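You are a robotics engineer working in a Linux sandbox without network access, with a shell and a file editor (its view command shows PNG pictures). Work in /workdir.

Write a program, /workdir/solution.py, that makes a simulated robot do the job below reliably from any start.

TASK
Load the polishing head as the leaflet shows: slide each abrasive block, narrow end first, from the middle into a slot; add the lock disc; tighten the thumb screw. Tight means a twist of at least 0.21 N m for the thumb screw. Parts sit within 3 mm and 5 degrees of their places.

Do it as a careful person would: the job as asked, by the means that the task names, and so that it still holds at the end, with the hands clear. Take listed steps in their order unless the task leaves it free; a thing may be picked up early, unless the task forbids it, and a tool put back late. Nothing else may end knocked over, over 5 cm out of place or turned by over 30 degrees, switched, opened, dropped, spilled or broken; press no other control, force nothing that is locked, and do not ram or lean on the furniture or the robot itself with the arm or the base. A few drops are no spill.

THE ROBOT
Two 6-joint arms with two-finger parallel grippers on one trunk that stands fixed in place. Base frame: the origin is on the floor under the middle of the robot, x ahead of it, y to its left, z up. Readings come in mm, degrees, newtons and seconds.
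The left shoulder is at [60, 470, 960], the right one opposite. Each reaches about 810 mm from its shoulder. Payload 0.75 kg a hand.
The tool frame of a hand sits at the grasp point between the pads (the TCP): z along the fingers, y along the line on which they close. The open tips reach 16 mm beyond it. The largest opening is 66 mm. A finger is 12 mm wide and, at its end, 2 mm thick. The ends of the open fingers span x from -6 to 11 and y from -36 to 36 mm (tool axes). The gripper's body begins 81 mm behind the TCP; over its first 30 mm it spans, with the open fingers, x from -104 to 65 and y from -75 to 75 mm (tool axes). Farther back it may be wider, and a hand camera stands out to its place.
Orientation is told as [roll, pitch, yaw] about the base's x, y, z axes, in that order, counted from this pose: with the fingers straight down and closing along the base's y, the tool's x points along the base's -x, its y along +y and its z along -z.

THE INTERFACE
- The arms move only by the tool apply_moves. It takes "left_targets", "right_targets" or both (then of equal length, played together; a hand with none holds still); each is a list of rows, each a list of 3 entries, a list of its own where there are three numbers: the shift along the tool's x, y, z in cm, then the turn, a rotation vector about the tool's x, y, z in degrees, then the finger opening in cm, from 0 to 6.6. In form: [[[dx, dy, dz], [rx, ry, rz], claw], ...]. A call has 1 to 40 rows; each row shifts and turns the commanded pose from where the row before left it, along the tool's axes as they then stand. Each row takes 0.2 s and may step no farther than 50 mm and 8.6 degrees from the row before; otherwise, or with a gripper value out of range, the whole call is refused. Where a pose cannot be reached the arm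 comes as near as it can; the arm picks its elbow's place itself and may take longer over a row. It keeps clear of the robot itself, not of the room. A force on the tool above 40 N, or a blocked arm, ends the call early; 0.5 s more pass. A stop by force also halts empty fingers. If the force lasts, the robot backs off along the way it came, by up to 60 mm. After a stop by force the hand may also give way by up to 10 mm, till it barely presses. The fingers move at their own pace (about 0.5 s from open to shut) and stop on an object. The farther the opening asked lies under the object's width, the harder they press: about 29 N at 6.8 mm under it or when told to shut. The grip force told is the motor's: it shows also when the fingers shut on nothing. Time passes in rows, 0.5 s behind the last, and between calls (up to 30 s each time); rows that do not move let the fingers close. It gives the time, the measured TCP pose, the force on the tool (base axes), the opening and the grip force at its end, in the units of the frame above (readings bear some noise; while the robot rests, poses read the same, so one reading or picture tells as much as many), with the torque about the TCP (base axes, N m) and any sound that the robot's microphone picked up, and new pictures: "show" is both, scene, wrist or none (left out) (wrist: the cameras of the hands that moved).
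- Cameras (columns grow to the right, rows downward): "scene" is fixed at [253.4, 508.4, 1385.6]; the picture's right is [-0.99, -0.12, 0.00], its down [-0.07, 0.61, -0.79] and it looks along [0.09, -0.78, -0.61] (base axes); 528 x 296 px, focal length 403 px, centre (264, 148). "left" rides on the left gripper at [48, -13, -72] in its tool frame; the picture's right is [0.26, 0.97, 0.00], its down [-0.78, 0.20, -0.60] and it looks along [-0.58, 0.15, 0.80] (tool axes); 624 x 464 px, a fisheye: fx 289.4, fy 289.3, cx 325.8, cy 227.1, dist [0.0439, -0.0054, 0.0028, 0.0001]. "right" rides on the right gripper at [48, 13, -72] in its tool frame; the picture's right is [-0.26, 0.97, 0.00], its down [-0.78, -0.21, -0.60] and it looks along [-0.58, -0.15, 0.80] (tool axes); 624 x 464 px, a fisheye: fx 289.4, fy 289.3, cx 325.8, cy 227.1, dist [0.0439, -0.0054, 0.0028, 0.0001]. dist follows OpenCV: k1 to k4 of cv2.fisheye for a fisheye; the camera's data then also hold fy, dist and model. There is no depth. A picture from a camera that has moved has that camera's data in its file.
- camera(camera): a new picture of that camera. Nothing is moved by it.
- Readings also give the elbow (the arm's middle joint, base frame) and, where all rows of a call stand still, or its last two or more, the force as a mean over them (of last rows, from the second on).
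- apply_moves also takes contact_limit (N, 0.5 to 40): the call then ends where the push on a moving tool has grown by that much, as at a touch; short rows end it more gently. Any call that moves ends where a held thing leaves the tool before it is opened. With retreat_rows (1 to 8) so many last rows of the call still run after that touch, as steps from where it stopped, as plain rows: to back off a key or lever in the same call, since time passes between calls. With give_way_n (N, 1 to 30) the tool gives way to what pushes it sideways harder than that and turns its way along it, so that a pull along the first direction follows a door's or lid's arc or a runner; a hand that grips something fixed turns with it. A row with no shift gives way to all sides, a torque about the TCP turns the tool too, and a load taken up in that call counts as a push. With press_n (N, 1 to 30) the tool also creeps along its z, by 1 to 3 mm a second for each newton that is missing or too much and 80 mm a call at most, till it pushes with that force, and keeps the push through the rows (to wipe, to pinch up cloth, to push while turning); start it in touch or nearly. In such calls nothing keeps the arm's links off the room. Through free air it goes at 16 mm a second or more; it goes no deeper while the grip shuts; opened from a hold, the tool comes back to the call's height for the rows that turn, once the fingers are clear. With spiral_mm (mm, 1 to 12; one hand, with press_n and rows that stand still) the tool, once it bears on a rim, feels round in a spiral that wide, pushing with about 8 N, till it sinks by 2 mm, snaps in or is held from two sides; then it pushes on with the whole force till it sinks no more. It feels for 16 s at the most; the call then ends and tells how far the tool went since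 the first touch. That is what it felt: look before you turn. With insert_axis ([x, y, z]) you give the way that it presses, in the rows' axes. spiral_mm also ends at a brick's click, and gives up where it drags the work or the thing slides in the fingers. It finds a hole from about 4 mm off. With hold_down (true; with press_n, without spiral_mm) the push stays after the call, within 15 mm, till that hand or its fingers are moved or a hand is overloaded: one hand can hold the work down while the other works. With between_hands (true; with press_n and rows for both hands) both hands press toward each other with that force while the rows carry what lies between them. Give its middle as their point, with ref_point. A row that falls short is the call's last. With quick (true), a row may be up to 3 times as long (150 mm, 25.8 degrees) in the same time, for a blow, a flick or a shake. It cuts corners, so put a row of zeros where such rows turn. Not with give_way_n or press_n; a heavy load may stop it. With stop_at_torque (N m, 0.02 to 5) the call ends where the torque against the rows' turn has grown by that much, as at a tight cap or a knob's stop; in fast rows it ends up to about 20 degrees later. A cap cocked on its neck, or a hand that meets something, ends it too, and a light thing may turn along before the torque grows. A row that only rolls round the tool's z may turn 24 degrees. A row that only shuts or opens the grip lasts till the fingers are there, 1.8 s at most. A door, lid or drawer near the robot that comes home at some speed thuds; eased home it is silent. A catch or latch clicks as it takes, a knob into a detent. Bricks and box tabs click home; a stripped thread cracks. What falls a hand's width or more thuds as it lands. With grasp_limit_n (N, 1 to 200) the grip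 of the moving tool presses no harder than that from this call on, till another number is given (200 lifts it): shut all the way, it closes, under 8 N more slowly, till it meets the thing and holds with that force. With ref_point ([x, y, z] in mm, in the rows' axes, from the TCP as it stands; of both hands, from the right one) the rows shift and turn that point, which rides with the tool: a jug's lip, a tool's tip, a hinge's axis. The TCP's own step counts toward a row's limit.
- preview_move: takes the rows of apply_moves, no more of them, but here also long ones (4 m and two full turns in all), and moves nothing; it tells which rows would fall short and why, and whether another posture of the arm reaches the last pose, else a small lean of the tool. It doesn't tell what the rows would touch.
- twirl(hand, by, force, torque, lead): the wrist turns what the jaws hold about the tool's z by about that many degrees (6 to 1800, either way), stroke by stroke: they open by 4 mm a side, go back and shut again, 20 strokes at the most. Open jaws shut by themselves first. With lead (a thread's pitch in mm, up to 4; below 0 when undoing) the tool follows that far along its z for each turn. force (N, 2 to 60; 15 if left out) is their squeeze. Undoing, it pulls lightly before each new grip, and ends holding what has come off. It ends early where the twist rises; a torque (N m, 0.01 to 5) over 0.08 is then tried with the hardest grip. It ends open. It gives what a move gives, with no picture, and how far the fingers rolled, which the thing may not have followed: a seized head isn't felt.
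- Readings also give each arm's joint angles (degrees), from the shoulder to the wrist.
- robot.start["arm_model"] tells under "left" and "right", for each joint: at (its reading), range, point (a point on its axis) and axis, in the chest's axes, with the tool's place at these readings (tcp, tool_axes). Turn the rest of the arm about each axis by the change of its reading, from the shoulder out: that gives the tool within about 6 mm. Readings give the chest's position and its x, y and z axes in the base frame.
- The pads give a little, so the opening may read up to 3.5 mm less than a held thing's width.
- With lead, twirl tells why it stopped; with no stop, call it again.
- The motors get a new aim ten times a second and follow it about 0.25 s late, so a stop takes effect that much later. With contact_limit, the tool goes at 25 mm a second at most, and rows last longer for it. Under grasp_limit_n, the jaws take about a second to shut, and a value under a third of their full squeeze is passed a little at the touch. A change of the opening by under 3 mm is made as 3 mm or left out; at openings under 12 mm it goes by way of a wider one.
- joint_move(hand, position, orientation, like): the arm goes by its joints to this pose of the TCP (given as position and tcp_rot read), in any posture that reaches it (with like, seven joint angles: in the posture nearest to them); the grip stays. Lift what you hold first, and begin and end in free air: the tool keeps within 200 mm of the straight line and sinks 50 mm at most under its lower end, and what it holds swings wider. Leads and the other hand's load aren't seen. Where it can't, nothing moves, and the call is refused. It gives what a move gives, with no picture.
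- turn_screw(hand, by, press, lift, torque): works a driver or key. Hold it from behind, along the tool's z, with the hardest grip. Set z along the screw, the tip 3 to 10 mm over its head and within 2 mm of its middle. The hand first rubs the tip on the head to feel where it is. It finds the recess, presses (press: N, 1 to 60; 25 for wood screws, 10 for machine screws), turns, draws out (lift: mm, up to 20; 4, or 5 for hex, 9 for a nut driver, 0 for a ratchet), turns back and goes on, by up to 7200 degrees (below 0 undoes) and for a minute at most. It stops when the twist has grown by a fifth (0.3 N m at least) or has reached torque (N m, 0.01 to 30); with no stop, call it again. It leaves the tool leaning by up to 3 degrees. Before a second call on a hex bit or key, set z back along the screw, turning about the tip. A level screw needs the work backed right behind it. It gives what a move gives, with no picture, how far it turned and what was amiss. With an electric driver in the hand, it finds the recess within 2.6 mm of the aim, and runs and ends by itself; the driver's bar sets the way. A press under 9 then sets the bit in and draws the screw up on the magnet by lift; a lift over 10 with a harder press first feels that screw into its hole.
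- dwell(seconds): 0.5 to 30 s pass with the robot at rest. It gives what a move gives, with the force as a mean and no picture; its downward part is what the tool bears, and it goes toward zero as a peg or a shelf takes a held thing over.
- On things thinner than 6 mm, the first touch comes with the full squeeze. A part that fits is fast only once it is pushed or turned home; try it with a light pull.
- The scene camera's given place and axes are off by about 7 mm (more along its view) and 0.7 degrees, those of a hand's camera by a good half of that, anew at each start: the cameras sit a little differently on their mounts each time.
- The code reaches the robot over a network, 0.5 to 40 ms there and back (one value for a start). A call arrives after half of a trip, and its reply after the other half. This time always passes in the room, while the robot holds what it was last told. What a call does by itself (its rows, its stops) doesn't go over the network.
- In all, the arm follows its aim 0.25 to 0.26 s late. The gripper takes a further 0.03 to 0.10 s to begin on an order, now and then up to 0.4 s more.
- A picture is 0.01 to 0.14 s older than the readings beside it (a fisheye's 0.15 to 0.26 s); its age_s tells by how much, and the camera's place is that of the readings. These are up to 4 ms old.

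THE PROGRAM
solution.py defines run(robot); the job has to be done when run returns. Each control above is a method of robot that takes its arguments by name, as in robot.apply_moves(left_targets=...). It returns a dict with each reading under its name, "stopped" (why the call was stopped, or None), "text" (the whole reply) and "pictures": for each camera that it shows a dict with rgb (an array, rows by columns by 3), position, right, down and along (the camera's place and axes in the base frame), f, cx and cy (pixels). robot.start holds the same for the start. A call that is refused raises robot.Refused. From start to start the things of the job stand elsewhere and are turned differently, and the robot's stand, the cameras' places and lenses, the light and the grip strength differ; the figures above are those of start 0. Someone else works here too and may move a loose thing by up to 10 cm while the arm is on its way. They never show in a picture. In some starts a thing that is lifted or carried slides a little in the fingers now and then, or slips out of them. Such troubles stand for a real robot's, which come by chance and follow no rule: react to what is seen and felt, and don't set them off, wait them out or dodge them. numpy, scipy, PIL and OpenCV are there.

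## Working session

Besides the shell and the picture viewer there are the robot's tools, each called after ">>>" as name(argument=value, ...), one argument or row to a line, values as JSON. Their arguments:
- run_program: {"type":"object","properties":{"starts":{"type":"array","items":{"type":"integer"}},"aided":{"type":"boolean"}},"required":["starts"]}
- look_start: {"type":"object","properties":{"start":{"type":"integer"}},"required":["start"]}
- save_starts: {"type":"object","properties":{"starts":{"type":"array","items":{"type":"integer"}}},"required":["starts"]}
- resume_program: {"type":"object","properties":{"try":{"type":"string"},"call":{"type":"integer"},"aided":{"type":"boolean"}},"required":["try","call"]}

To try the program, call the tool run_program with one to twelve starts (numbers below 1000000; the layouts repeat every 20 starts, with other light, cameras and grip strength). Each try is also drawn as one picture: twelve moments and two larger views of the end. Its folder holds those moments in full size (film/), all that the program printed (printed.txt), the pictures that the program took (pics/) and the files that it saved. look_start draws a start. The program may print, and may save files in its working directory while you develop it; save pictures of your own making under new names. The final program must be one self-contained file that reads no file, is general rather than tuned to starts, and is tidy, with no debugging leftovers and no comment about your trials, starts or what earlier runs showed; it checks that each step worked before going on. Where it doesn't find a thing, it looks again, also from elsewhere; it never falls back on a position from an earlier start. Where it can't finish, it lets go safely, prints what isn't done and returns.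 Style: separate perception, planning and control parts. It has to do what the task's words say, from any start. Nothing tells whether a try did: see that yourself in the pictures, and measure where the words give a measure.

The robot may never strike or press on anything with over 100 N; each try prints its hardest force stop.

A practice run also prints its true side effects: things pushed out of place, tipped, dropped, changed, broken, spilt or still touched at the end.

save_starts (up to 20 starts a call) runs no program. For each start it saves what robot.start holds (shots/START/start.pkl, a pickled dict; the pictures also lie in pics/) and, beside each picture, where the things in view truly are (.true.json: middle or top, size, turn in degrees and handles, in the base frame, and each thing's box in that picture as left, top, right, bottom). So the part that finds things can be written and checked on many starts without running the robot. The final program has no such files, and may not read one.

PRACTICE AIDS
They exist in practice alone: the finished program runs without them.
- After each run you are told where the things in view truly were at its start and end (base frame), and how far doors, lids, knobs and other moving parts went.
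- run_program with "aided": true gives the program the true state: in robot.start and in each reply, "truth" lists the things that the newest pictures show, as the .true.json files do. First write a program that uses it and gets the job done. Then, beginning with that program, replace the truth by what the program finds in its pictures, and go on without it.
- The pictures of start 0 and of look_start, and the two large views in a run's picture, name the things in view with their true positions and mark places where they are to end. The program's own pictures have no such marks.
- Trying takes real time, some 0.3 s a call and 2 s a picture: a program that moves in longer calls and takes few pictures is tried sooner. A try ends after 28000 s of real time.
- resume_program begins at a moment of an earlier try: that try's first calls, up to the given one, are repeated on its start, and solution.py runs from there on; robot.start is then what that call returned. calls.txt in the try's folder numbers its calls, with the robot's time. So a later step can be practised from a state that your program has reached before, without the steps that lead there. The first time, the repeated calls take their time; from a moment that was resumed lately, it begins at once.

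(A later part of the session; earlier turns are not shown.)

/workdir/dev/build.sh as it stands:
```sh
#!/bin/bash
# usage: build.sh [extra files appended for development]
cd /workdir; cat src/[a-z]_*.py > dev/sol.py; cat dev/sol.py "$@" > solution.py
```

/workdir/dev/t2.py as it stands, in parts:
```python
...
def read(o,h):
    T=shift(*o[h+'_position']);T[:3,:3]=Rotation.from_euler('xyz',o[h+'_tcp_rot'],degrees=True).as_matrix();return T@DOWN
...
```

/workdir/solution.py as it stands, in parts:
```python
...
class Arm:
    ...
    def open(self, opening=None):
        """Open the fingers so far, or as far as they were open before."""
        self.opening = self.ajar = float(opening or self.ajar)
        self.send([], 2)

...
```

```bash
cd /workdir; cat src/d_perception.py
```

```text
# ======================================================================================
# Perception
# ======================================================================================

class Lens:
    """Fisheye projection of a hand camera, and its colour balance."""

    def __init__(self, picture):
        self.focal = np.array([picture["f"], picture["fy"]])
        self.centre = np.array([picture["cx"], picture["cy"]])
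        self.terms = np.r_[np.array(picture["dist"])[::-1], 1]
        self.size = np.array(picture["rgb"].shape[1::-1])
        pixels = picture["rgb"].reshape(-1, 3).astype(np.float32)
        brightness = pixels.mean(1)
        pixels = pixels[brightness > 0.45 * np.percentile(brightness, 90)]
        self.white = np.median(pixels / pixels.mean(1, keepdims=True), 0) * np.median(pixels)

    def project(self, points):
        radius = norm(points[..., :2], axis=-1) + 1e-9
        angle = np.arctan2(radius, points[..., 2])
        scale = angle * np.polyval(self.terms, angle ** 2) / radius
        return points[..., :2] * scale[..., None] * self.focal + self.centre

    def rays(self, pixels):
        flat = (pixels - self.centre) / self.focal
        angle = radius = norm(flat, axis=-1, keepdims=True)
        for _ in range(5):
            angle = radius / np.polyval(self.terms, angle ** 2)
        return np.concatenate([unit(flat) * np.sin(angle), np.cos(angle)], -1)

    def covers(self, pixels):
        inside = ((pixels > 4) & (pixels < self.size - 5)).all(-1)
        return inside & (norm(pixels - self.centre, axis=-1) < 295)

    def channels(self, rgb):
        """Brightness, greenness and warmth, with grey of the usual brightness at (1, 0, 0)."""
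        mix = np.array([[1 / 3, 1 / 3, 1 / 3], [-1, 2, -1], [1, 0, -1]]) / self.white
        return cv2.GaussianBlur((rgb @ mix.T).astype(np.float32), (0, 0), 0.7)


def sample(image, pixels):
    return cv2.remap(image, pixels.astype(np.float32), None, cv2.INTER_LINEAR)


def seek_edges(channels, pixels, normals, contrasts, span):
    """Offset and strength of the best step in colour along each normal, within span pixels."""
    offsets = np.arange(-span - 1, span + 1.1, 0.5)
    line = pixels[:, None] + offsets[:, None] * normals[:, None]
    along = (normals[:, ::-1] * [-1, 1])[:, None]
    profile = (sum(sample(channels, line + k * along) for k in (-1, 0, 1)) * contrasts[:, None]).sum(-1) / 3
    slope, offsets = profile[:, 2:] - profile[:, :-2], offsets[1:-1]
    best = (slope * np.exp(-0.5 * (offsets / span) ** 2)).argmax(1).clip(1, len(offsets) - 2)
    before, peak, after = (slope[np.arange(len(best)), best + k] for k in (-1, 0, 1))
    fraction = np.clip(0.5 * (before - after) / np.minimum(before - 2 * peak + after, -1e-9), -1, 1)
    strength = np.where(peak >= np.maximum(before, after), np.clip(peak / 0.06, 0, 1), 0)
    return offsets[best] + 0.5 * fraction, strength


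def edge_normals(project, points, tangents):
    pixels = project(points)
    return pixels, unit(project(points + 0.1 * tangents) - pixels)[:, ::-1] * [-1, 1]


def find_mount(lens, hand, pictures, opening):
    """Pose of a hand's camera in its tool frame, from the outline of the fingers."""
    side = 1 if hand == "right" else -1
    axes = [[-0.2545 * side, -0.7758, -0.5774], [0.9671, -0.2045 * side, -0.1516 * side], [0, -0.597, 0.8023]]
    mount = TCP_IN_TOOL @ shift(48.4, 12.8 * side, -72.4)
    mount[:3, :3] = Rotation.from_matrix(axes).as_matrix()
    channels = np.mean([lens.channels(picture["rgb"]) for picture in pictures], 0)
    points, tangents = finger_edges(opening)
    points, tangents = carry(inv(mount), points), tangents @ mount[:3, :3]
    _, normals = edge_normals(lens.project, points, tangents)
    smooth = cv2.GaussianBlur(np.log(channels[..., 0] + 0.08), (0, 0), 2)
    gradient = np.dstack(np.gradient(smooth)[::-1])
    places = np.mgrid[-9:9:27j, -9:9:27j, -20:20:21j].reshape(3, -1).T
    slopes = (sample(gradient, lens.project(points[::2] - places[:, None])) * normals[::2]).sum(-1)
    place = places[np.clip(slopes, -0.05, 0.1).mean(1).argmax()]
    for span in (5, 3, 2):
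        pixels = lens.project(points - place)
        offsets, strength = seek_edges(channels, pixels, normals, np.eye(3)[:1], span)
        place = least_squares(lambda p: strength * (((lens.project(points - p) - pixels) * normals).sum(1) - offsets),
                              place, loss="cauchy", f_scale=span / 4).x
    return mount @ shift(*place)


@dataclass
class Fit:
    pose: np.ndarray
    score: float
    count: int


class View:
    """One picture of a hand camera. Bodies are pairs of a shape and its pose."""

    def __init__(self, lens, picture, tool, mount, opening):
        self.lens, self.tool, self.camera = lens, tool, tool @ mount
        self.channels = lens.channels(picture["rgb"])
        self.fingers = (finger_shape(opening), tool)

    def project(self, points):
        return self.lens.project(carry(inv(self.camera), points))

    def rays(self, pixels):
        return self.lens.rays(pixels) @ self.camera[:3, :3].T

    def cast(self, bodies, pixels):
        """Distance and colour that the bodies should show at these pixels."""
        rays = self.rays(pixels)
        depth, colour = np.full(len(rays), np.inf), np.full(len(rays), LIGHT)
        for shape, pose in [self.fingers, *bodies]:
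            distance, found = shape.cast(carry(inv(pose), self.camera[:3, 3]), rays @ pose[:3, :3])
            colour = np.where(distance < depth, found, colour)
            depth = np.minimum(distance, depth)
        return depth, colour

    def usable(self, pixels):
        """Whether pixels lie in the picture and clear of the gripper's body."""
        return self.lens.covers(pixels) & (self.rays(pixels) @ self.tool[:3, 2] > 0.25)

    def open_area(self, bodies, level):
        """Mask of the picture: 1 where neither the hand nor a body hides what stands on a level."""
        width, height = self.lens.size
        pixels = np.mgrid[2:width:4, 2:height:4].T.astype(float)
        depth = self.cast(bodies, pixels.reshape(-1, 2))[0].reshape(pixels.shape[:2])
        hit = self.camera[2, 3] + np.minimum(depth, 1e4) * self.rays(pixels)[..., 2]
        mask = self.usable(pixels) & (hit < level + RAIL_HEIGHT + 3)
        return cv2.resize(cv2.erode(mask.astype(np.float32), None), (width, height))

    def outline(self, shape, pose, others):
        """Edge points of a shape that should show, and the step in colour across each."""
        sight = carry(inv(pose), self.camera[:3, 3]) - shape.points
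        facing = ((sight * shape.one_face).sum(1) > 0) | ((sight * shape.other_face).sum(1) > 0)
        pixels, normals = edge_normals(lambda p: self.project(carry(pose, p)), shape.points, shape.tangents)
        index = np.flatnonzero(facing & self.usable(pixels))
        bodies = [(shape, pose), *others]
        index = index[self.cast(bodies, pixels[index])[0] > norm(sight[index], axis=1) - 0.4]
        across = pixels[index] + np.array([-2, -0.2, 0.2, 2])[:, None, None] * normals[index]
        far_back, back, front, far_front = self.cast(bodies, across.reshape(-1, 2))[1].reshape(4, -1)
        clean = (back == far_back) & (front == far_front) & (back != front)
        return index[clean], unit(COLOURS[front] - COLOURS[back])[clean]

    def fit(self, shape, guess, spread, others=(), spans=(10, 6, 4, 2.5, 2), frame=np.eye(4)):
        """Fit a shape to the edges. Spread is how far the guess may be off in the axes of frame."""
        firmness = np.kron(np.eye(2), (inv(frame) @ guess)[:3, :3]) / np.array(spread)[:, None]
        pose, prior = guess, firmness.T @ firmness
        for stage, span in enumerate(spans):
            if stage % 2 == 0:
                index, contrasts = self.outline(shape, pose, others)
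                points = shape.points[index]
                if len(index) < 8:
                    return Fit(guess, 0.0, 0)

            def pixels_at(trial):
                return self.project(carry(trial, points))

            pixels, normals = edge_normals(lambda p: self.project(carry(pose, p)), points, shape.tangents[index])
            offsets, strength = seek_edges(self.channels, pixels, normals, contrasts, span)
            slopes = np.array([((pixels_at(pose @ nudge(0.01 * axis)) - pixels) * normals).sum(1) / 0.01
                               for axis in np.eye(6)]).T
            misses = offsets
            for _ in range(4):
                weights = strength ** 2 / (1 + (1.7 * misses / span) ** 2) ** 2 / max(1.0, span / 3) ** 2
                step = np.linalg.solve(slopes.T * weights @ slopes + prior,
                                       slopes.T * weights @ misses - prior @ step_between(guess, pose))
                pose = pose @ nudge(step)
                misses = offsets - ((pixels_at(pose) - pixels) * normals).sum(1)
        return Fit(pose, float(np.mean(strength * np.exp(-2 * (misses / span) ** 2))), len(index))

    def from_above(self, image, centre, radius, cell):
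        """An image laid on the level plane through centre, with x across and y down the rows."""
        ticks = np.arange(-round(radius / cell), round(radius / cell) + 1) * cell
        points = np.dstack([*np.meshgrid(ticks, ticks), np.zeros((len(ticks), len(ticks)))]) + centre
        return sample(image, self.project(points)), points

    def on_level(self, pixel, level):
        """Where a pixel's ray meets a level plane, or None if it runs too flat."""
        ray = self.rays(np.asarray(pixel, float))
        return self.camera[:3, 3] + ray * (level - self.camera[2, 3]) / ray[2] if ray[2] < -0.3 else None


HEAD_SPREAD = (20, 20, 20, 6, 6, 6)


def find_head(view, levels, others=(), shape=HEAD, near=0.0):
    """Search these levels for the star of dark rails, turned by about near; the best fit, or None."""
    cell, reach = 3.0, 330
    mask = view.open_area(others, min(levels))
    shade = np.log(view.channels[..., 0].clip(0) + 0.1)
    ticks = np.arange(-33, 34) * cell
    grid = np.dstack([*np.meshgrid(ticks, ticks), np.full((len(ticks), len(ticks)), RAIL_HEIGHT - 1)])
    ring = (norm(grid[..., :2], axis=-1) > 30) & (norm(grid[..., :2], axis=-1) < 96)
    stars = {}
    for yaw in range(0, 60, 5):
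        rails = HEAD.distance(carry(turn("z", -yaw), grid.reshape(-1, 3))).reshape(ring.shape) < 0
        stars[yaw] = (ring * (rails[ring].mean() - rails)).astype(np.float32)
    guesses = []
    for level in levels:
        centre = view.on_level(view.lens.centre + [0, -60], level + RAIL_HEIGHT)
        if centre is None:
            continue
        plan, points = view.from_above(np.dstack([shade * mask, mask]), centre, reach, cell)
        wide = cv2.GaussianBlur(plan, (0, 0), 4)
        detail = np.clip(plan[..., 0] - plan[..., 1] * wide[..., 0] / (wide[..., 1] + 1e-3), -0.15, 0.15)
        for yaw, star in stars.items():
            _, score, _, (column, row) = cv2.minMaxLoc(cv2.filter2D(detail, -1, star))
            guesses.append((score, shift(*points[row, column, :2], level) @ turn("z", near + wrap(yaw - near, 60))))
    guesses.sort(key=lambda guess: -guess[0])
    fits = [view.fit(shape, pose, HEAD_SPREAD, others, (12, 10, 8, 6, 4, 2.5, 2)) for _, pose in guesses[:3]]
    return max((fit for fit in fits if fit.score > 0.5 and fit.count > 120), key=lambda fit: fit.score, default=None)


def tone_mask(view, kind):
    tones = view.channels[..., 1:] / (view.channels[..., :1] + 0.1)
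    return norm(tones - kind.tone[:2], axis=-1) < kind.tone[2]


def silhouette(view, solid, pose, centre, cell):
    """Template of a solid as seen on the level plane through centre: positive inside, negative around."""
    eye = view.camera[:3, 3]
    sight = carry(pose, solid.corners) - eye
    outline = (eye + sight * (centre[2] - eye[2]) / sight[:, 2:] - centre)[:, :2] / cell
    half = int(np.abs(outline).max()) + 5
    inside = np.zeros((2 * half + 1, 2 * half + 1), np.float32)
    cv2.fillConvexPoly(inside, cv2.convexHull(np.round(16 * (outline + half)).astype(np.int32)), 1, shift=4)
    ring = cv2.dilate(inside, None, iterations=3) - inside
    return 0.7 * inside / inside.sum() - 0.3 * ring / ring.sum()


def find_parts(view, kind, level, others):
    """All parts of a kind that are seen standing on a level."""
    cell, solid = 2.0, kind.shape.solids[0]
    evidence = (2 * tone_mask(view, kind).astype(np.float32) - 1) * view.open_area(others, level)
    _, _, stats, centroids = cv2.connectedComponentsWithStats((evidence > 0.5).astype(np.uint8))
    yaws, parts = np.arange(0, max(kind.period, 1), 10), []
    for area, centroid in zip(stats[1:, cv2.CC_STAT_AREA], centroids[1:]):
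        centre = view.on_level(centroid, level + solid.corners[:, 2].mean())
        if area < 120 or centre is None or norm(centre - view.camera[:3, 3]) > 450:
            continue
        plan, points = view.from_above(evidence, centre, 130, cell)
        scores = np.array([cv2.filter2D(plan, -1, silhouette(
            view, solid, shift(*centre[:2], level) @ turn("z", yaw), centre, cell)) for yaw in yaws])
        scores[:, norm(points - centre, axis=-1) > 60] = 0
        while scores.max() > 0.38:
            which, row, column = np.unravel_index(scores.argmax(), scores.shape)
            scores[:, norm(points - points[row, column], axis=-1) < 25] = 0
            part = fit_part(view, kind, shift(*points[row, column, :2], level) @ turn("z", yaws[which]), others)
            if part and all(apart(part.pose, other.pose) > 25 for other in parts):
                parts.append(part)
    return parts


@dataclass(eq=False)
class Part:
    kind: Kind
    pose: np.ndarray
    lead: float = 0.0    # for a block: how much better it has fitted this way round than the other

    def update(self, seen):
        """Take over a new sighting. Of the poses that look alike, keep the one nearest to the old."""
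        yaw = yaw_of(inv(seen.pose) @ self.pose)
        rest = wrap(yaw, self.kind.period or 1e-6)
        if self.kind is BLOCKS:
            lead = seen.lead
            if apart(self.pose, seen.pose) < 12 and abs(rest) < 12:
                lead += self.lead if abs(yaw) < 90 else -self.lead
            self.pose, self.lead = seen.pose @ turn("z", 0 if lead >= 0 else 180), abs(lead)
        else:
            self.pose = seen.pose @ turn("z", yaw - rest)


def fit_part(view, kind, guess, others):
    """The part that stands near a guessed pose, or None."""
    spread = (8, 8, 1.5, 0.4, 0.4, 15 if kind.period else 0.01)
    fits = sorted((view.fit(kind.shape, guess @ turn("z", yaw), spread, others, (8, 6, 4, 3, 2))
                   for yaw in ((0, 180) if kind is BLOCKS else (0,))), key=lambda fit: -fit.score)
    if fits[0].score < 0.42 or fits[0].count < 70:
        return None
    return Part(kind, fits[0].pose, fits[0].score - fits[-1].score)


def is_gone(view, part, others):
    """Whether a part that was not found has its place in plain view, with none of its colour there."""
    corners = carry(part.pose, part.kind.shape.solids[0].corners)
    points = 0.7 * corners + 0.3 * corners.mean(0)
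    pixels = view.project(points)
    distances = norm(points - view.camera[:3, 3], axis=1)
    seen = view.usable(pixels) & (view.cast(others, pixels)[0] > distances)
    if part.kind is SCREWS:
        return seen.mean() > 0.7 and distances.max() < 200
    columns, rows = pixels[seen].astype(int).T
    return seen.mean() > 0.7 and distances.max() < 400 and tone_mask(view, part.kind)[rows, columns].mean() < 0.25


def find_held(view, shape, held, others):
    """Fit of a part between the fingers, where it may have slid or swung since it was at held."""
    best = None
    for swing, slide in ((0, 0), (0, 6), (12, 2), (-12, 2), (25, 4), (-25, 4), (0, 12)):
        guess = view.tool @ shift(z=slide - 8) @ turn("y", swing) @ shift(z=8) @ held
        fit = view.fit(shape, guess, (4, 0.5, 4, 0.7, 5, 0.7), others, frame=view.tool)
        if best is None or fit.score > best.score + 0.05:
            best = fit
        if best.score > 0.6:
            break
    return best


def calibrate(chains, mounts, sightings):
    """Joint offsets and camera mounts by hand, and the head's level pose.

    A sighting is a hand, its joint readings, and the head's pose as its camera saw it.
    """
    def unpack(x):
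        parts = dict(zip(chains, x[4:].reshape(-1, 9)))
        return ({hand: part[:6] for hand, part in parts.items()},
                {hand: nudge(np.r_[0, 0, 0, part[6:]]) @ mounts[hand] for hand, part in parts.items()},
                shift(*x[:3]) @ turn("z", x[3]))

    def misses(x):
        offsets, cameras, head = unpack(x)
        steps = np.array([step_between(head, chains[hand].forward(joints + offsets[hand]) @ cameras[hand] @ seen)
                          for hand, joints, seen in sightings])
        steps[:, 5] = wrap(steps[:, 5], 60)
        return np.r_[(steps / [0.8, 0.8, 0.8, 0.2, 0.2, 0.15]).ravel(),
                     (x[4:].reshape(-1, 9) / np.r_[np.full(6, 2.0), np.full(3, 0.25)]).ravel()]

    hand, joints, seen = sightings[0]
    first = chains[hand].forward(joints) @ mounts[hand] @ seen
    start = np.r_[first[:3, 3], yaw_of(first), np.zeros(9 * len(chains))]
    return unpack(least_squares(misses, start, loss="soft_l1", f_scale=2).x)


class Scene:
    """What is known of the table: the head, what is mounted on it, and the loose parts."""

    def __init__(self, head):
        self.head = head
        self.table = head[2, 3] - PLATE_HEIGHT
        self.filled = ()     # angles of the slots with a block
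        self.mounted = {}    # poses of the disc and the screw in the head's frame, by kind
        self.parts = []
        self.places = [head[:2, 3]]

    def of_kind(self, kind):
        return [part for part in self.parts if part.kind is kind]

    def loose(self, kind):
        """How many parts of a kind are not on the head yet."""
        return kind.count - (len(self.filled) if kind is BLOCKS else kind in self.mounted)

    def is_on_plate(self, part):
        return apart(part.pose, self.head) < PLATE_RADIUS

    def on_head(self, without=None):
        return [(head_shape(self.filled), self.head),
                *((kind.shape, self.head @ pose) for kind, pose in self.mounted.items() if kind is not without)]

    def bodies(self, without=None):
        return self.on_head() + [(part.kind.shape, part.pose) for part in self.parts if part is not without]

    def see_head(self, view, held=()):
        """Fit the head anew, so that it is placed right for the arm's present posture."""
        shape, others = head_shape(self.filled), self.bodies()[1:] + list(held)
        fit = view.fit(shape, self.head, (4, 4, 3, 0.7, 0.7, 1), others, (10, 6, 4, 3, 3))
        if fit.score < 0.4 or fit.count < 40:
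            fit = find_head(view, [self.table + PLATE_HEIGHT], held, shape, yaw_of(self.head))
            if fit is None:
                return False
        self.head = fit.pose
        return True

    def see_mounted(self, view, kind, held=()):
        """Fit the mounted disc or screw anew."""
        fit = view.fit(kind.shape, self.head @ self.mounted[kind], (2, 2, 3, 0.5, 0.5, 0.01),
                       self.on_head(kind) + list(held), (8, 6, 4, 3, 3))
        if fit.score > 0.4:
            self.mounted[kind] = inv(self.head) @ fit.pose
        return fit.score > 0.4

    def search(self, view, kind, held):
        """The loose parts of a kind that a view shows."""
        fixed = [*self.on_head(), *held]
        if kind is SCREWS:
            found = (fit_part(view, kind, holder.pose @ shift(z=HOLDER_HEIGHT), [(HOLDER, holder.pose), *fixed])
                     for holder in self.of_kind(HOLDERS))
            return [part for part in found if part]
        found = find_parts(view, kind, self.table, fixed)
        if kind is not HOLDERS:
            found += filter(self.is_on_plate, find_parts(view, kind, self.head[2, 3], fixed))
        return found

    def see_parts(self, view, held=()):
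        """Add the loose parts that a view shows, and forget those that have left their places."""
        for kind in KINDS:
            missed = self.of_kind(kind)
            for part in self.search(view, kind, held) if self.loose(kind) else []:
                known = [old for old in missed if apart(old.pose, part.pose) < 32]
                if known:
                    missed.remove(known[0])
                    known[0].update(part)
                else:
                    self.parts.append(part)
                if not self.is_on_plate(part):
                    self.places.append(part.pose[:2, 3])
            for part in missed:
                if is_gone(view, part, self.bodies(part) + list(held)):
                    self.parts.remove(part)
```

```bash
cd /workdir; cat src/f_planning.py src/g_control.py
```

```text
# ======================================================================================
# Planning
# ======================================================================================

HOVER = 45.0        # height of the look before a grasp
SLIDE_START = 19.0  # where a block is set down, from the middle of the head toward its slot


@dataclass(frozen=True, eq=False)
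class Grasp:
    pose: np.ndarray    # the tool in the part's frame
    width: float
    cost: float

    @property
    def opening(self):
        return min(self.width + 16, FULL_OPENING)


def grasps(height, depth, faces, leans):
    """Grasps about a point at a height, which the tips pass by depth. Faces are (spin, width, cost).

    With a negative lean, the camera is under the hand and sees the part from the side.
    """
    return [Grasp(shift(z=height) @ turn("z", spin) @ turn("y", lean) @ DOWN @ shift(z=depth), width, cost)
            for spin, width, cost in faces for lean in leans]


LEANS = range(-40, 41, 8)
GRASPS = {BLOCKS: grasps(25, 10, [(0, 22, 0), (180, 22, 0), (90, 42, 25), (270, 42, 25)], LEANS),
          DISCS: grasps(14, 4, [(spin, 32, 0) for spin in range(0, 360, 30)], range(-32, 9, 8)),
          HOLDERS: grasps(20, 7, [(spin, 50, 0) for spin in range(0, 360, 90)], LEANS),
          SCREWS: grasps(10, 5, [(spin, 31, 0) for spin in range(0, 360, 20)], range(-48, -19, 4))}

# The open hand astride a block, with one fingertip low on its wide end.
PUSHES = [Grasp(shift(-21, 0, 13) @ turn("x", side) @ turn("y", -back) @ shift(x=31) @ turn("z", spin) @ DOWN, 46,
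                20 * (back < 0))
          for spin in (90, 270) for side in range(-32, 33, 8) for back in range(-4, 40, 7)]


@lru_cache
def hand_points(opening):
    """Points on the fingers, the gripper's body and its camera, and the room that each needs."""
    fingers = finger_shape(opening)
    fingers = np.vstack([fingers.points, *(solid.corners for solid in fingers.solids)])
    body = carry(TCP_IN_TOOL, np.mgrid[-104:65:9j, -75:75:9j, -111:-81:2j].reshape(3, -1).T)
    camera = carry(TCP_IN_TOOL, [[48, -13, -72], [48, 13, -72]])
    room = np.r_[np.full(len(fingers), 1.0), np.full(len(body), 12.0), 24, 24]
    return np.vstack([fingers, body, camera]), room


def eased(rows):
    """Shares of a way that start and end gently, for a way of so many rows at full pace."""
    count = int(np.ceil(1.4 * rows)) + 1
    return 0.5 - 0.5 * np.cos(np.pi * np.arange(1, count + 1) / count)


def any_way_round(pose, step=20):
    return [pose @ turn("z", yaw) for yaw in range(0, 360, step)]


def bearing_of(arm, point):
    return np.degrees(np.arctan2(*(point - arm.chain.shoulder)[1::-1]))


def slot_angles(head):
    """The slots in the leaflet's order: right, left, then the other pairs of opposites."""
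    first = 60 * round((-90 - yaw_of(head)) / 60)
    return [(first + angle) % 360 for angle in (0, 180, 60, 240, 120, 300)]


def stands_before(block, angle):
    """Whether a block, by its pose in the head's frame, can be pushed into the slot at an angle."""
    x, y, z, *rotation = step_between(in_slot(angle, 0), block)
    return 8 < x < SEAT_RADIUS + 3 and abs(y) < 4 and abs(z) < 3 and norm(rotation) < 10


def viewpoint(arm, target, distance, side=0.0, lean=0.0, spin=0.0):
    """A pose within reach from which the arm's camera has a target in open view, or None."""
    bearing = bearing_of(arm, target)
    for more in range(0, 45, 4):
        tool = (shift(*target) @ turn("z", bearing + side * (1 - more / 60)) @ turn("y", -lean - more) @ DOWN
                @ turn("z", spin) @ shift(0.27 * distance - 20, 0, -distance - more))
        if arm.slack(tool) > 0:
            return tool
    return None


def rest_pose(arm):
    x, y, z = arm.chain.shoulder
    return shift(x + 220, 0.85 * y, z + 20) @ DOWN


@dataclass
class Plan:
    """An arm takes a part; with a spot, it only sets it down there for the right arm."""
    arm: object
    part: Part
    grasp: Grasp
    spot: np.ndarray = None


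class Planner:
    def __init__(self, scene):
        self.scene = scene
        self.failed = []    # grasps that have not worked out since the last part was taken

    def clearance(self, tool, opening, without=None, load=None):
        """Room left around the hand, and around the shape that it holds."""
        points, room = hand_points(round(opening))
        if load is not None:
            corners = carry(load.pose, load.part.kind.shape.points[::4])
            points, room = np.vstack([points, corners]), np.r_[room, np.zeros(len(corners))]
        points = carry(tool, points)
        gaps = points[:, 2] - self.scene.table
        for shape, pose in self.scene.bodies(without):
            near = points[:, 2] < pose[2, 3] + 75
            if apart(pose, tool) < 280 and near.any():
                gaps[near] = np.minimum(gaps[near], shape.distance(carry(inv(pose), points[near])))
        return (gaps - room).min()

    def cost(self, arm, grasp, pose, part, spare=0.0):
        """How awkward a grasp is with the part at a pose; infinite if it cannot be done."""
        tool = pose @ grasp.pose
        slack = min(arm.slack(tool), arm.slack(shift(z=HOVER) @ tool)) if tilt_of(tool @ DOWN) < 56 else -np.inf
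        if slack < spare:
            return np.inf
        room = min(self.clearance(shift(z=rise) @ tool, grasp.opening, part) for rise in (0, 25))
        if room < 0:
            return np.inf
        points = carry(tool, hand_points(round(grasp.opening))[0])
        behind_head = points[:, 0] - self.scene.head[0, 3] - 0.35 * (points[:, 2] - self.scene.table)
        overhang = max(0.0, behind_head.max() - PLATE_RADIUS - 30)
        return 0.5 * tilt_of(tool @ DOWN) + 5 * max(0.0, 4 - room) + 0.4 * max(0.0, 12 - slack) + overhang

    def suited(self, arm, choices, goals, part, combine=min):
        """The grasps that can hold a part at any of the goals (with max: at all), and their costs, best first."""
        costs = [(grasp.cost + combine(self.cost(arm, grasp, goal, part, 0.5) for goal in goals), grasp)
                 for grasp in choices]
        return sorted((pair for pair in costs if pair[0] < np.inf), key=lambda pair: pair[0])

    def handiest(self, arm, goals):
        """The goal at which the arm can best hold its load as it lies in the fingers, or None."""
        grasp = Grasp(inv(arm.load.pose), arm.load.width, 0)
        cost, index = min(((self.cost(arm, grasp, goal, None, -1), index) for index, goal in enumerate(goals)),
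                          default=(np.inf, 0))
        return goals[index] if cost < np.inf else None

    def best(self, arm, suited, pose, part):
        """The cheapest of the suited grasps for taking a part at a pose."""
        best = (np.inf, None)
        for cost, grasp in suited:
            if cost < best[0]:
                cost += self.cost(arm, grasp, pose, part, 0.5) + 15 * self.failed.count(grasp)
                best = min(best, (cost, grasp), key=lambda pair: pair[0])
        return best

    def free_spots(self, part, arms):
        """Free places on the table between those where parts have stood, the handiest first."""
        places = np.array(self.scene.places, np.float32)
        table = cv2.convexHull(places)
        (x0, y0), (x1, y1) = places.min(0), places.max(0)
        taken = [(self.scene.head, PLATE_RADIUS + 10)]
        taken += [(other.pose, other.kind.radius) for other in self.scene.parts if other is not part]
        spots = []
        for x, y in np.mgrid[x0:x1:12, y0:y1:12].reshape(2, -1).T:
            spot = shift(x, y, self.scene.table)
            room = min(apart(spot, pose) - radius for pose, radius in taken) - part.kind.radius
            if room > 6 and cv2.pointPolygonTest(table, (x, y), True) > 0.6 * part.kind.radius - 25:
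                reach = max(norm(arm.chain.shoulder[:2] - (x, y)) for arm in arms)
                spots.append((max(reach, 560) - 1.5 * min(room, 35), spot))
        return [spot for _, spot in sorted(spots, key=lambda pair: pair[0])]

    def relay(self, giver, taker, part, suited):
        """Cost and plan for setting a part down where the taker has a suited grasp on it."""
        picks = self.suited(giver, GRASPS[part.kind], [part.pose], part)[:12]
        best = (np.inf, None)
        spots = self.free_spots(part, (giver, taker))[:60:3] if picks else []
        for tried, spot in enumerate(spots):
            if best[1] and tried > 1:
                break
            for yaw in range(0, 360, 30):
                pose = spot @ turn("z", yaw_of(part.pose) + yaw)
                cost, grasp = self.best(giver, picks, pose, part)
                if cost < best[0]:
                    cost += self.best(taker, suited[:24], pose, part)[0] + 0.03 * abs(wrap(yaw))
                    best = min(best, (cost, Plan(giver, part, grasp, pose)), key=lambda pair: pair[0])
        return best

    def fetch(self, arms, takers, parts, goals):
        """The next move toward one of the takers holding one of the parts, fit for one of the goals; or None."""
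        options, plans = [], []
        for taker, part in product(takers, parts):
            suited = self.suited(taker, GRASPS[part.kind], goals, part)
            cost, grasp = self.best(taker, suited, part.pose, part)
            if suited:
                options.append((taker, part, suited))
                plans.append((cost, Plan(taker, part, grasp)))
        for taker, part, suited in sorted(options, key=lambda option: option[1].pose[1, 3]):
            if min(cost for cost, _ in plans) > suited[0][0] + 30 and part.kind is not SCREWS:
                for giver in arms:
                    cost, plan = self.relay(giver, taker, part, suited)
                    plans.append((suited[0][0] + 20 + 0.2 * (cost - suited[0][0]), plan))
        cost, plan = min(plans, key=lambda pair: pair[0], default=(np.inf, None))
        return plan if cost < np.inf else None

    def bring_holder(self, giver, taker, holder, goals):
        """Plan for moving the holder to where the taker can draw the screw and hold it at one of the goals."""
        suited = [(cost, Grasp(shift(z=HOLDER_HEIGHT) @ grasp.pose, grasp.width, grasp.cost))
                  for cost, grasp in self.suited(taker, GRASPS[SCREWS], goals, None)]
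        return self.relay(giver, taker, holder, suited[:72])[1]

    def stroke(self, arm, knob):
        """The most upright grasp on the knob, and how far either way the arm can turn it about its bearing."""
        for lean, half in ((0, 150), (8, 55), (16, 55), (24, 55), (32, 45), (40, 35)):
            grasp = Grasp(shift(z=9) @ turn("y", -lean) @ DOWN @ shift(-TCP_IN_TOOL[0, 3], 0, 5), 30, 0)
            if all(self.cost(arm, grasp, knob @ turn("z", yaw), None, 2) < np.inf
                   for yaw in np.linspace(-half, half, 7)):
                return grasp, half
        return None, 0

    def route(self, arm, goal):
        """Joint paths to a goal: up, across as low as is safe, and down."""
        start, chain = arm.tool, arm.chain
        for floor in self.scene.table + np.arange(30, 260, 15):
            a, b = (shift(z=max(0.0, floor - pose[2, 3])) @ pose for pose in (start, goal))
            first, last = chain.inverse(a), chain.inverse(b)
            across = []
            for share in eased(max(np.abs(last - first).max() / 7, norm(b[:3, 3] - a[:3, 3]) / 35)):
                tool = chain.forward(first + share * (last - first))
                across.append(shift(z=a[2, 3] + share * (b[2, 3] - a[2, 3]) - tool[2, 3]) @ tool)
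            if all(self.clearance(tool, max(arm.opening, arm.width), load=arm.load) > 20 for tool in [a, *across]):
                break
        return [[chain.inverse(tool) for tool in leg] for leg in (straight(start, a), across, straight(b, goal)) if leg]


def straight(start, goal, pace=25.0):
    """Poses along a straight way; pace is the longest step."""
    whole = step_between(start, goal)
    rows = max(norm(whole[:3]) / pace, norm(whole[3:]) / 6)
    return [start @ nudge(share * whole) for share in eased(rows)] if rows > 1e-3 else []


# ======================================================================================
# Control
# ======================================================================================

class Setback(Exception):
    """A step did not work out; it may work at another try."""


class Friction:
    """Kalman filter for how far the joints trail their command.

    A moving joint trails by the centre of its dead band plus or minus half its width. The
    filter also corrects the commanded pose, which is known only roughly after a stop.
    """

    SCATTER = np.array([0.08, 0.15, 0.25, 0.15, 0.25, 0.2])

    def __init__(self):
        self.centre = np.array([0, -0.5, 0.2, 0.2, -0.2, 0])
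        self.half = np.array([0.25, 0.75, 0.3, 0.12, 0.1, 0.25])
        self.covariance = np.diag(np.r_[np.zeros(6), np.full(6, 0.3), 0.3 * self.half] ** 2)

    def lead(self, directions):
        return self.centre + directions * self.half

    def doubt_command(self, jacobian):
        self.covariance[:6], self.covariance[:, :6] = 0, 0
        self.covariance[:6, :6] = 0.5 ** 2 * jacobian @ jacobian.T

    def doubt_load(self):
        self.covariance[6:12, 6:12] += np.diag([0, 0.5, 0.3, 0.1, 0.1, 0]) ** 2

    def learn(self, jacobian, trail, directions, travel):
        """Take in the trail after a free move; returns the correction of the commanded pose."""
        drift = np.r_[np.zeros(6), np.full(6, min(0.03 + 0.01 * travel, 0.25)), np.full(6, 0.005)]
        self.covariance += np.diag(drift ** 2)
        moved = directions != 0
        slopes = np.c_[-inv(jacobian), np.eye(6), np.diag(directions)][moved]
        gain = self.covariance @ slopes.T @ inv(slopes @ self.covariance @ slopes.T + np.diag(self.SCATTER[moved] ** 2))
        change = gain @ (trail - self.lead(directions))[moved]
        self.covariance -= gain @ slopes @ self.covariance
        self.centre = self.centre + change[6:12]
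        self.half = np.clip(self.half + change[12:], 0.02, 1.5)
        return nudge(change[:6])


@dataclass
class Load:
    """What a hand holds: a part, its pose in the tool frame, and its width between the pads."""
    part: Part
    pose: np.ndarray
    width: float


class Arm:
    """One arm with its camera. Poses and joint angles are true ones: readings plus offsets."""

    def __init__(self, robot, hand):
        self.robot, self.hand, self.chain = robot, hand, Chain(hand)
        self.load = None
        self.offsets = np.zeros(6)
        self.friction = Friction()
        self.picture = robot.start["pictures"][hand]
        self.lens = Lens(self.picture)
        self.mount = None
        self.reply = robot.start
        self.opening = self.ajar = self.width
        self.restart_command()

    @property
    def reading(self):
        pose = shift(*self.reply[f"{self.hand}_position"])
        pose[:3, :3] = Rotation.from_euler("xyz", self.reply[f"{self.hand}_tcp_rot"], degrees=True).as_matrix()
        return self.chain.inverse(pose @ DOWN @ inv(TCP_IN_TOOL))

    @property
    def joints(self):
        return self.reading + self.offsets

    @property
    def tool(self):
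        return self.chain.forward(self.joints)

    @property
    def width(self):
        return self.reply[f"{self.hand}_gripper_width"]

    @property
    def twist(self):
        """Torque that the wrist gives about the tool's z, the joint's own friction included."""
        return -self.tool[:3, 2] @ self.reply[f"{self.hand}_wrist_torque"]

    def slack(self, tool):
        """Degrees left to the nearest joint limit at a pose; negative if out of reach."""
        joints = self.chain.inverse(tool) - self.offsets
        return min((joints - Chain.LOW).min(), (Chain.HIGH - joints).min())

    def restart_command(self):
        self.command = self.chain.forward(self.reading + self.friction.centre)
        self.friction.doubt_command(self.chain.jacobian(self.reading))

    def send(self, commands, pause, **options):
        """Run the commanded poses as rows, then stand still for pause rows."""
        steps = []
        for goal in commands:
            at, to = self.command @ TCP_IN_TOOL, goal @ TCP_IN_TOOL
            whole = step_between(at, to)
            for parts in range(int(max(norm(whole[:3]) / 48, norm(whole[3:]) / 8.4)) + 1, 0, -1):
                steps.append(step_between(at, to) / parts)
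                at = at @ nudge(steps[-1])
            self.command = goal
        rows = [[list(step[:3] / 10), list(step[3:]), self.opening / 10] for step in steps + [np.zeros(6)] * pause]
        for first in range(0, len(rows), 40):
            try:
                self.reply = self.robot.apply_moves(**{f"{self.hand}_targets": rows[first:first + 40]}, **options)
            except self.robot.Refused as refusal:
                self.restart_command()
                raise Setback(f"a move of the {self.hand} arm was refused: {refusal}")
            if self.reply["stopped"]:
                self.restart_command()
                raise Setback(f"the {self.hand} arm was stopped: {self.reply['stopped']}")

    def follow(self, path, push=None, **options):
        """Run a path of joint angles, each joint led by its dead band.

        In touch with something, push is how far the command lies beyond the path.
        """
        start = self.joints
        at, directions, commands = start.copy(), np.zeros(6), []

        def command(joints):
            if push is not None:
                joints = self.chain.inverse(shift(*push) @ self.chain.forward(joints))
            aim = joints - self.offsets + self.friction.lead(directions)
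            return self.chain.forward(np.clip(aim, Chain.LOW - (2, 2, 7, 2, 4, 3), Chain.HIGH + 2))

        for joints in path:
            moving = np.abs(joints - at) > 0.025
            fresh = (moving & (directions == 0)).any()
            directions[moving] = np.sign(joints - at)[moving]
            if fresh:
                commands.append(command(at))
            at[moving] = joints[moving]
            commands.append(command(joints))
        self.send(commands, 1, **options)
        if push is None:
            crept = self.joints - start
            directions = np.where((directions == 0) & (np.abs(crept) > 0.1), np.sign(crept), directions)
            aim = self.chain.inverse(self.command)
            self.command = self.friction.learn(self.chain.jacobian(aim), aim - self.reading, directions,
                                               np.abs(crept).max()) @ self.command

    def line(self, goal, pace=25.0, push=None):
        self.follow([self.chain.inverse(tool) for tool in straight(self.tool, goal, pace)], push)

    def settle(self, goal, within, weights=(1, 1, 0.6, 1, 1, 1)):
        """Close in on a goal by the readings. Every joint that moves adds scatter, so few do."""
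        for _ in range(8):
            joints, tool = self.joints, self.tool
            miss = step_between(tool, goal) * weights
            if norm(miss) < within:
                break
            slopes = np.array([step_between(tool, self.chain.forward(joints + 0.1 * axis)) * weights / 0.1
                               for axis in np.eye(6)]).T
            steps = [np.linalg.lstsq(slopes * used, miss, rcond=None)[0] * used for used in product((0, 1), repeat=6)]
            step = min(steps[1:], key=lambda step: norm(slopes @ step - miss) ** 2
                       + 0.06 ** 2 * norm(slopes[:, step != 0]) ** 2 + 0.05 * norm(step) ** 2)
            self.follow([joints + 0.6 * step, joints + step])

    def relax(self):
        """Take the load off the motors where the arm stands."""
        self.follow([self.joints], push=np.zeros(3))

    def open(self, opening=None):
        """Open the fingers so far, or as far as they were open before."""
        self.opening = self.ajar = float(opening or self.ajar)
        self.send([], 2)

    def shut(self, force=200):
        self.opening = 0.0
        self.send([], 2, grasp_limit_n=force)

    def snap(self):
        self.send([], 1, show="wrist")
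        self.picture = self.reply["pictures"][self.hand]
        return self.picture

    @property
    def held(self):
        """The load as a body in the base frame, in a list."""
        return [(self.load.part.kind.shape, self.tool @ self.load.pose)] if self.load else []

    def view(self):
        return View(self.lens, self.picture, self.tool, self.mount, self.width)

    def look(self):
        self.snap()
        return self.view()



class Wrist:
    """Turns a knob with a grasp on it, and feels the twist."""

    SEATED, ENOUGH, AIM = 0.11, 0.27, 0.35    # N m
    RUNNING_GRIP = 18                         # N; the pads slip before they can strain the thread

    def __init__(self, arm, grasp):
        self.arm, self.grasp = arm, grasp
        self.rolled = self.friction = self.hardest = 0.0

    def roll(self, angle, push=None):
        """Turn the hand clockwise about the knob's axis."""
        knob = self.arm.tool @ inv(self.grasp.pose)
        self.arm.follow([self.arm.chain.inverse(knob @ turn("z", -share * angle) @ self.grasp.pose)
                         for share in eased(abs(angle) / 8)], push)
        self.rolled += angle

    def feel_friction(self):
        """Read the wrist's own friction while the open hand turns."""
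        readings = []
        for _ in range(8):
            self.roll(5)
            readings.append(self.arm.twist)
        self.friction = np.mean(readings[1:])
        note("  friction", np.array(readings))

    def steady_twist(self):
        readings = [self.arm.twist]
        for _ in range(2):
            self.arm.send([], 1)
            readings.append(self.arm.twist)
        return np.mean(readings) - self.friction

    def stroke(self, length):
        """Grip and turn: briskly while the screw runs free, in small steps once it bears."""
        self.rolled, twist, bearing, felt = 0.0, 0.0, self.hardest > self.SEATED, []
        self.arm.shut(200 if bearing else self.RUNNING_GRIP)
        if abs(self.arm.width - self.grasp.width) > 4:
            raise Setback("the fingers did not shut on the knob")
        while self.rolled < length and twist < self.AIM:
            self.roll(3.5 if bearing else min(25, length - self.rolled), push=(0, 0, -1))
            twist = self.arm.twist - self.friction
            if twist > self.SEATED:
                twist = self.steady_twist()
            felt.append(twist)
            self.hardest = max(self.hardest, twist)
            if bearing != (twist > self.SEATED):
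                bearing = not bearing
                self.arm.shut(200 if bearing else self.RUNNING_GRIP)
        note("  stroke", np.array(felt), self.arm.width)
```

```bash
cd /workdir; dev/build.sh dev/dbg.py; python -c "import ast;ast.parse(open('solution.py').read())"
```

```text
(no output)
```

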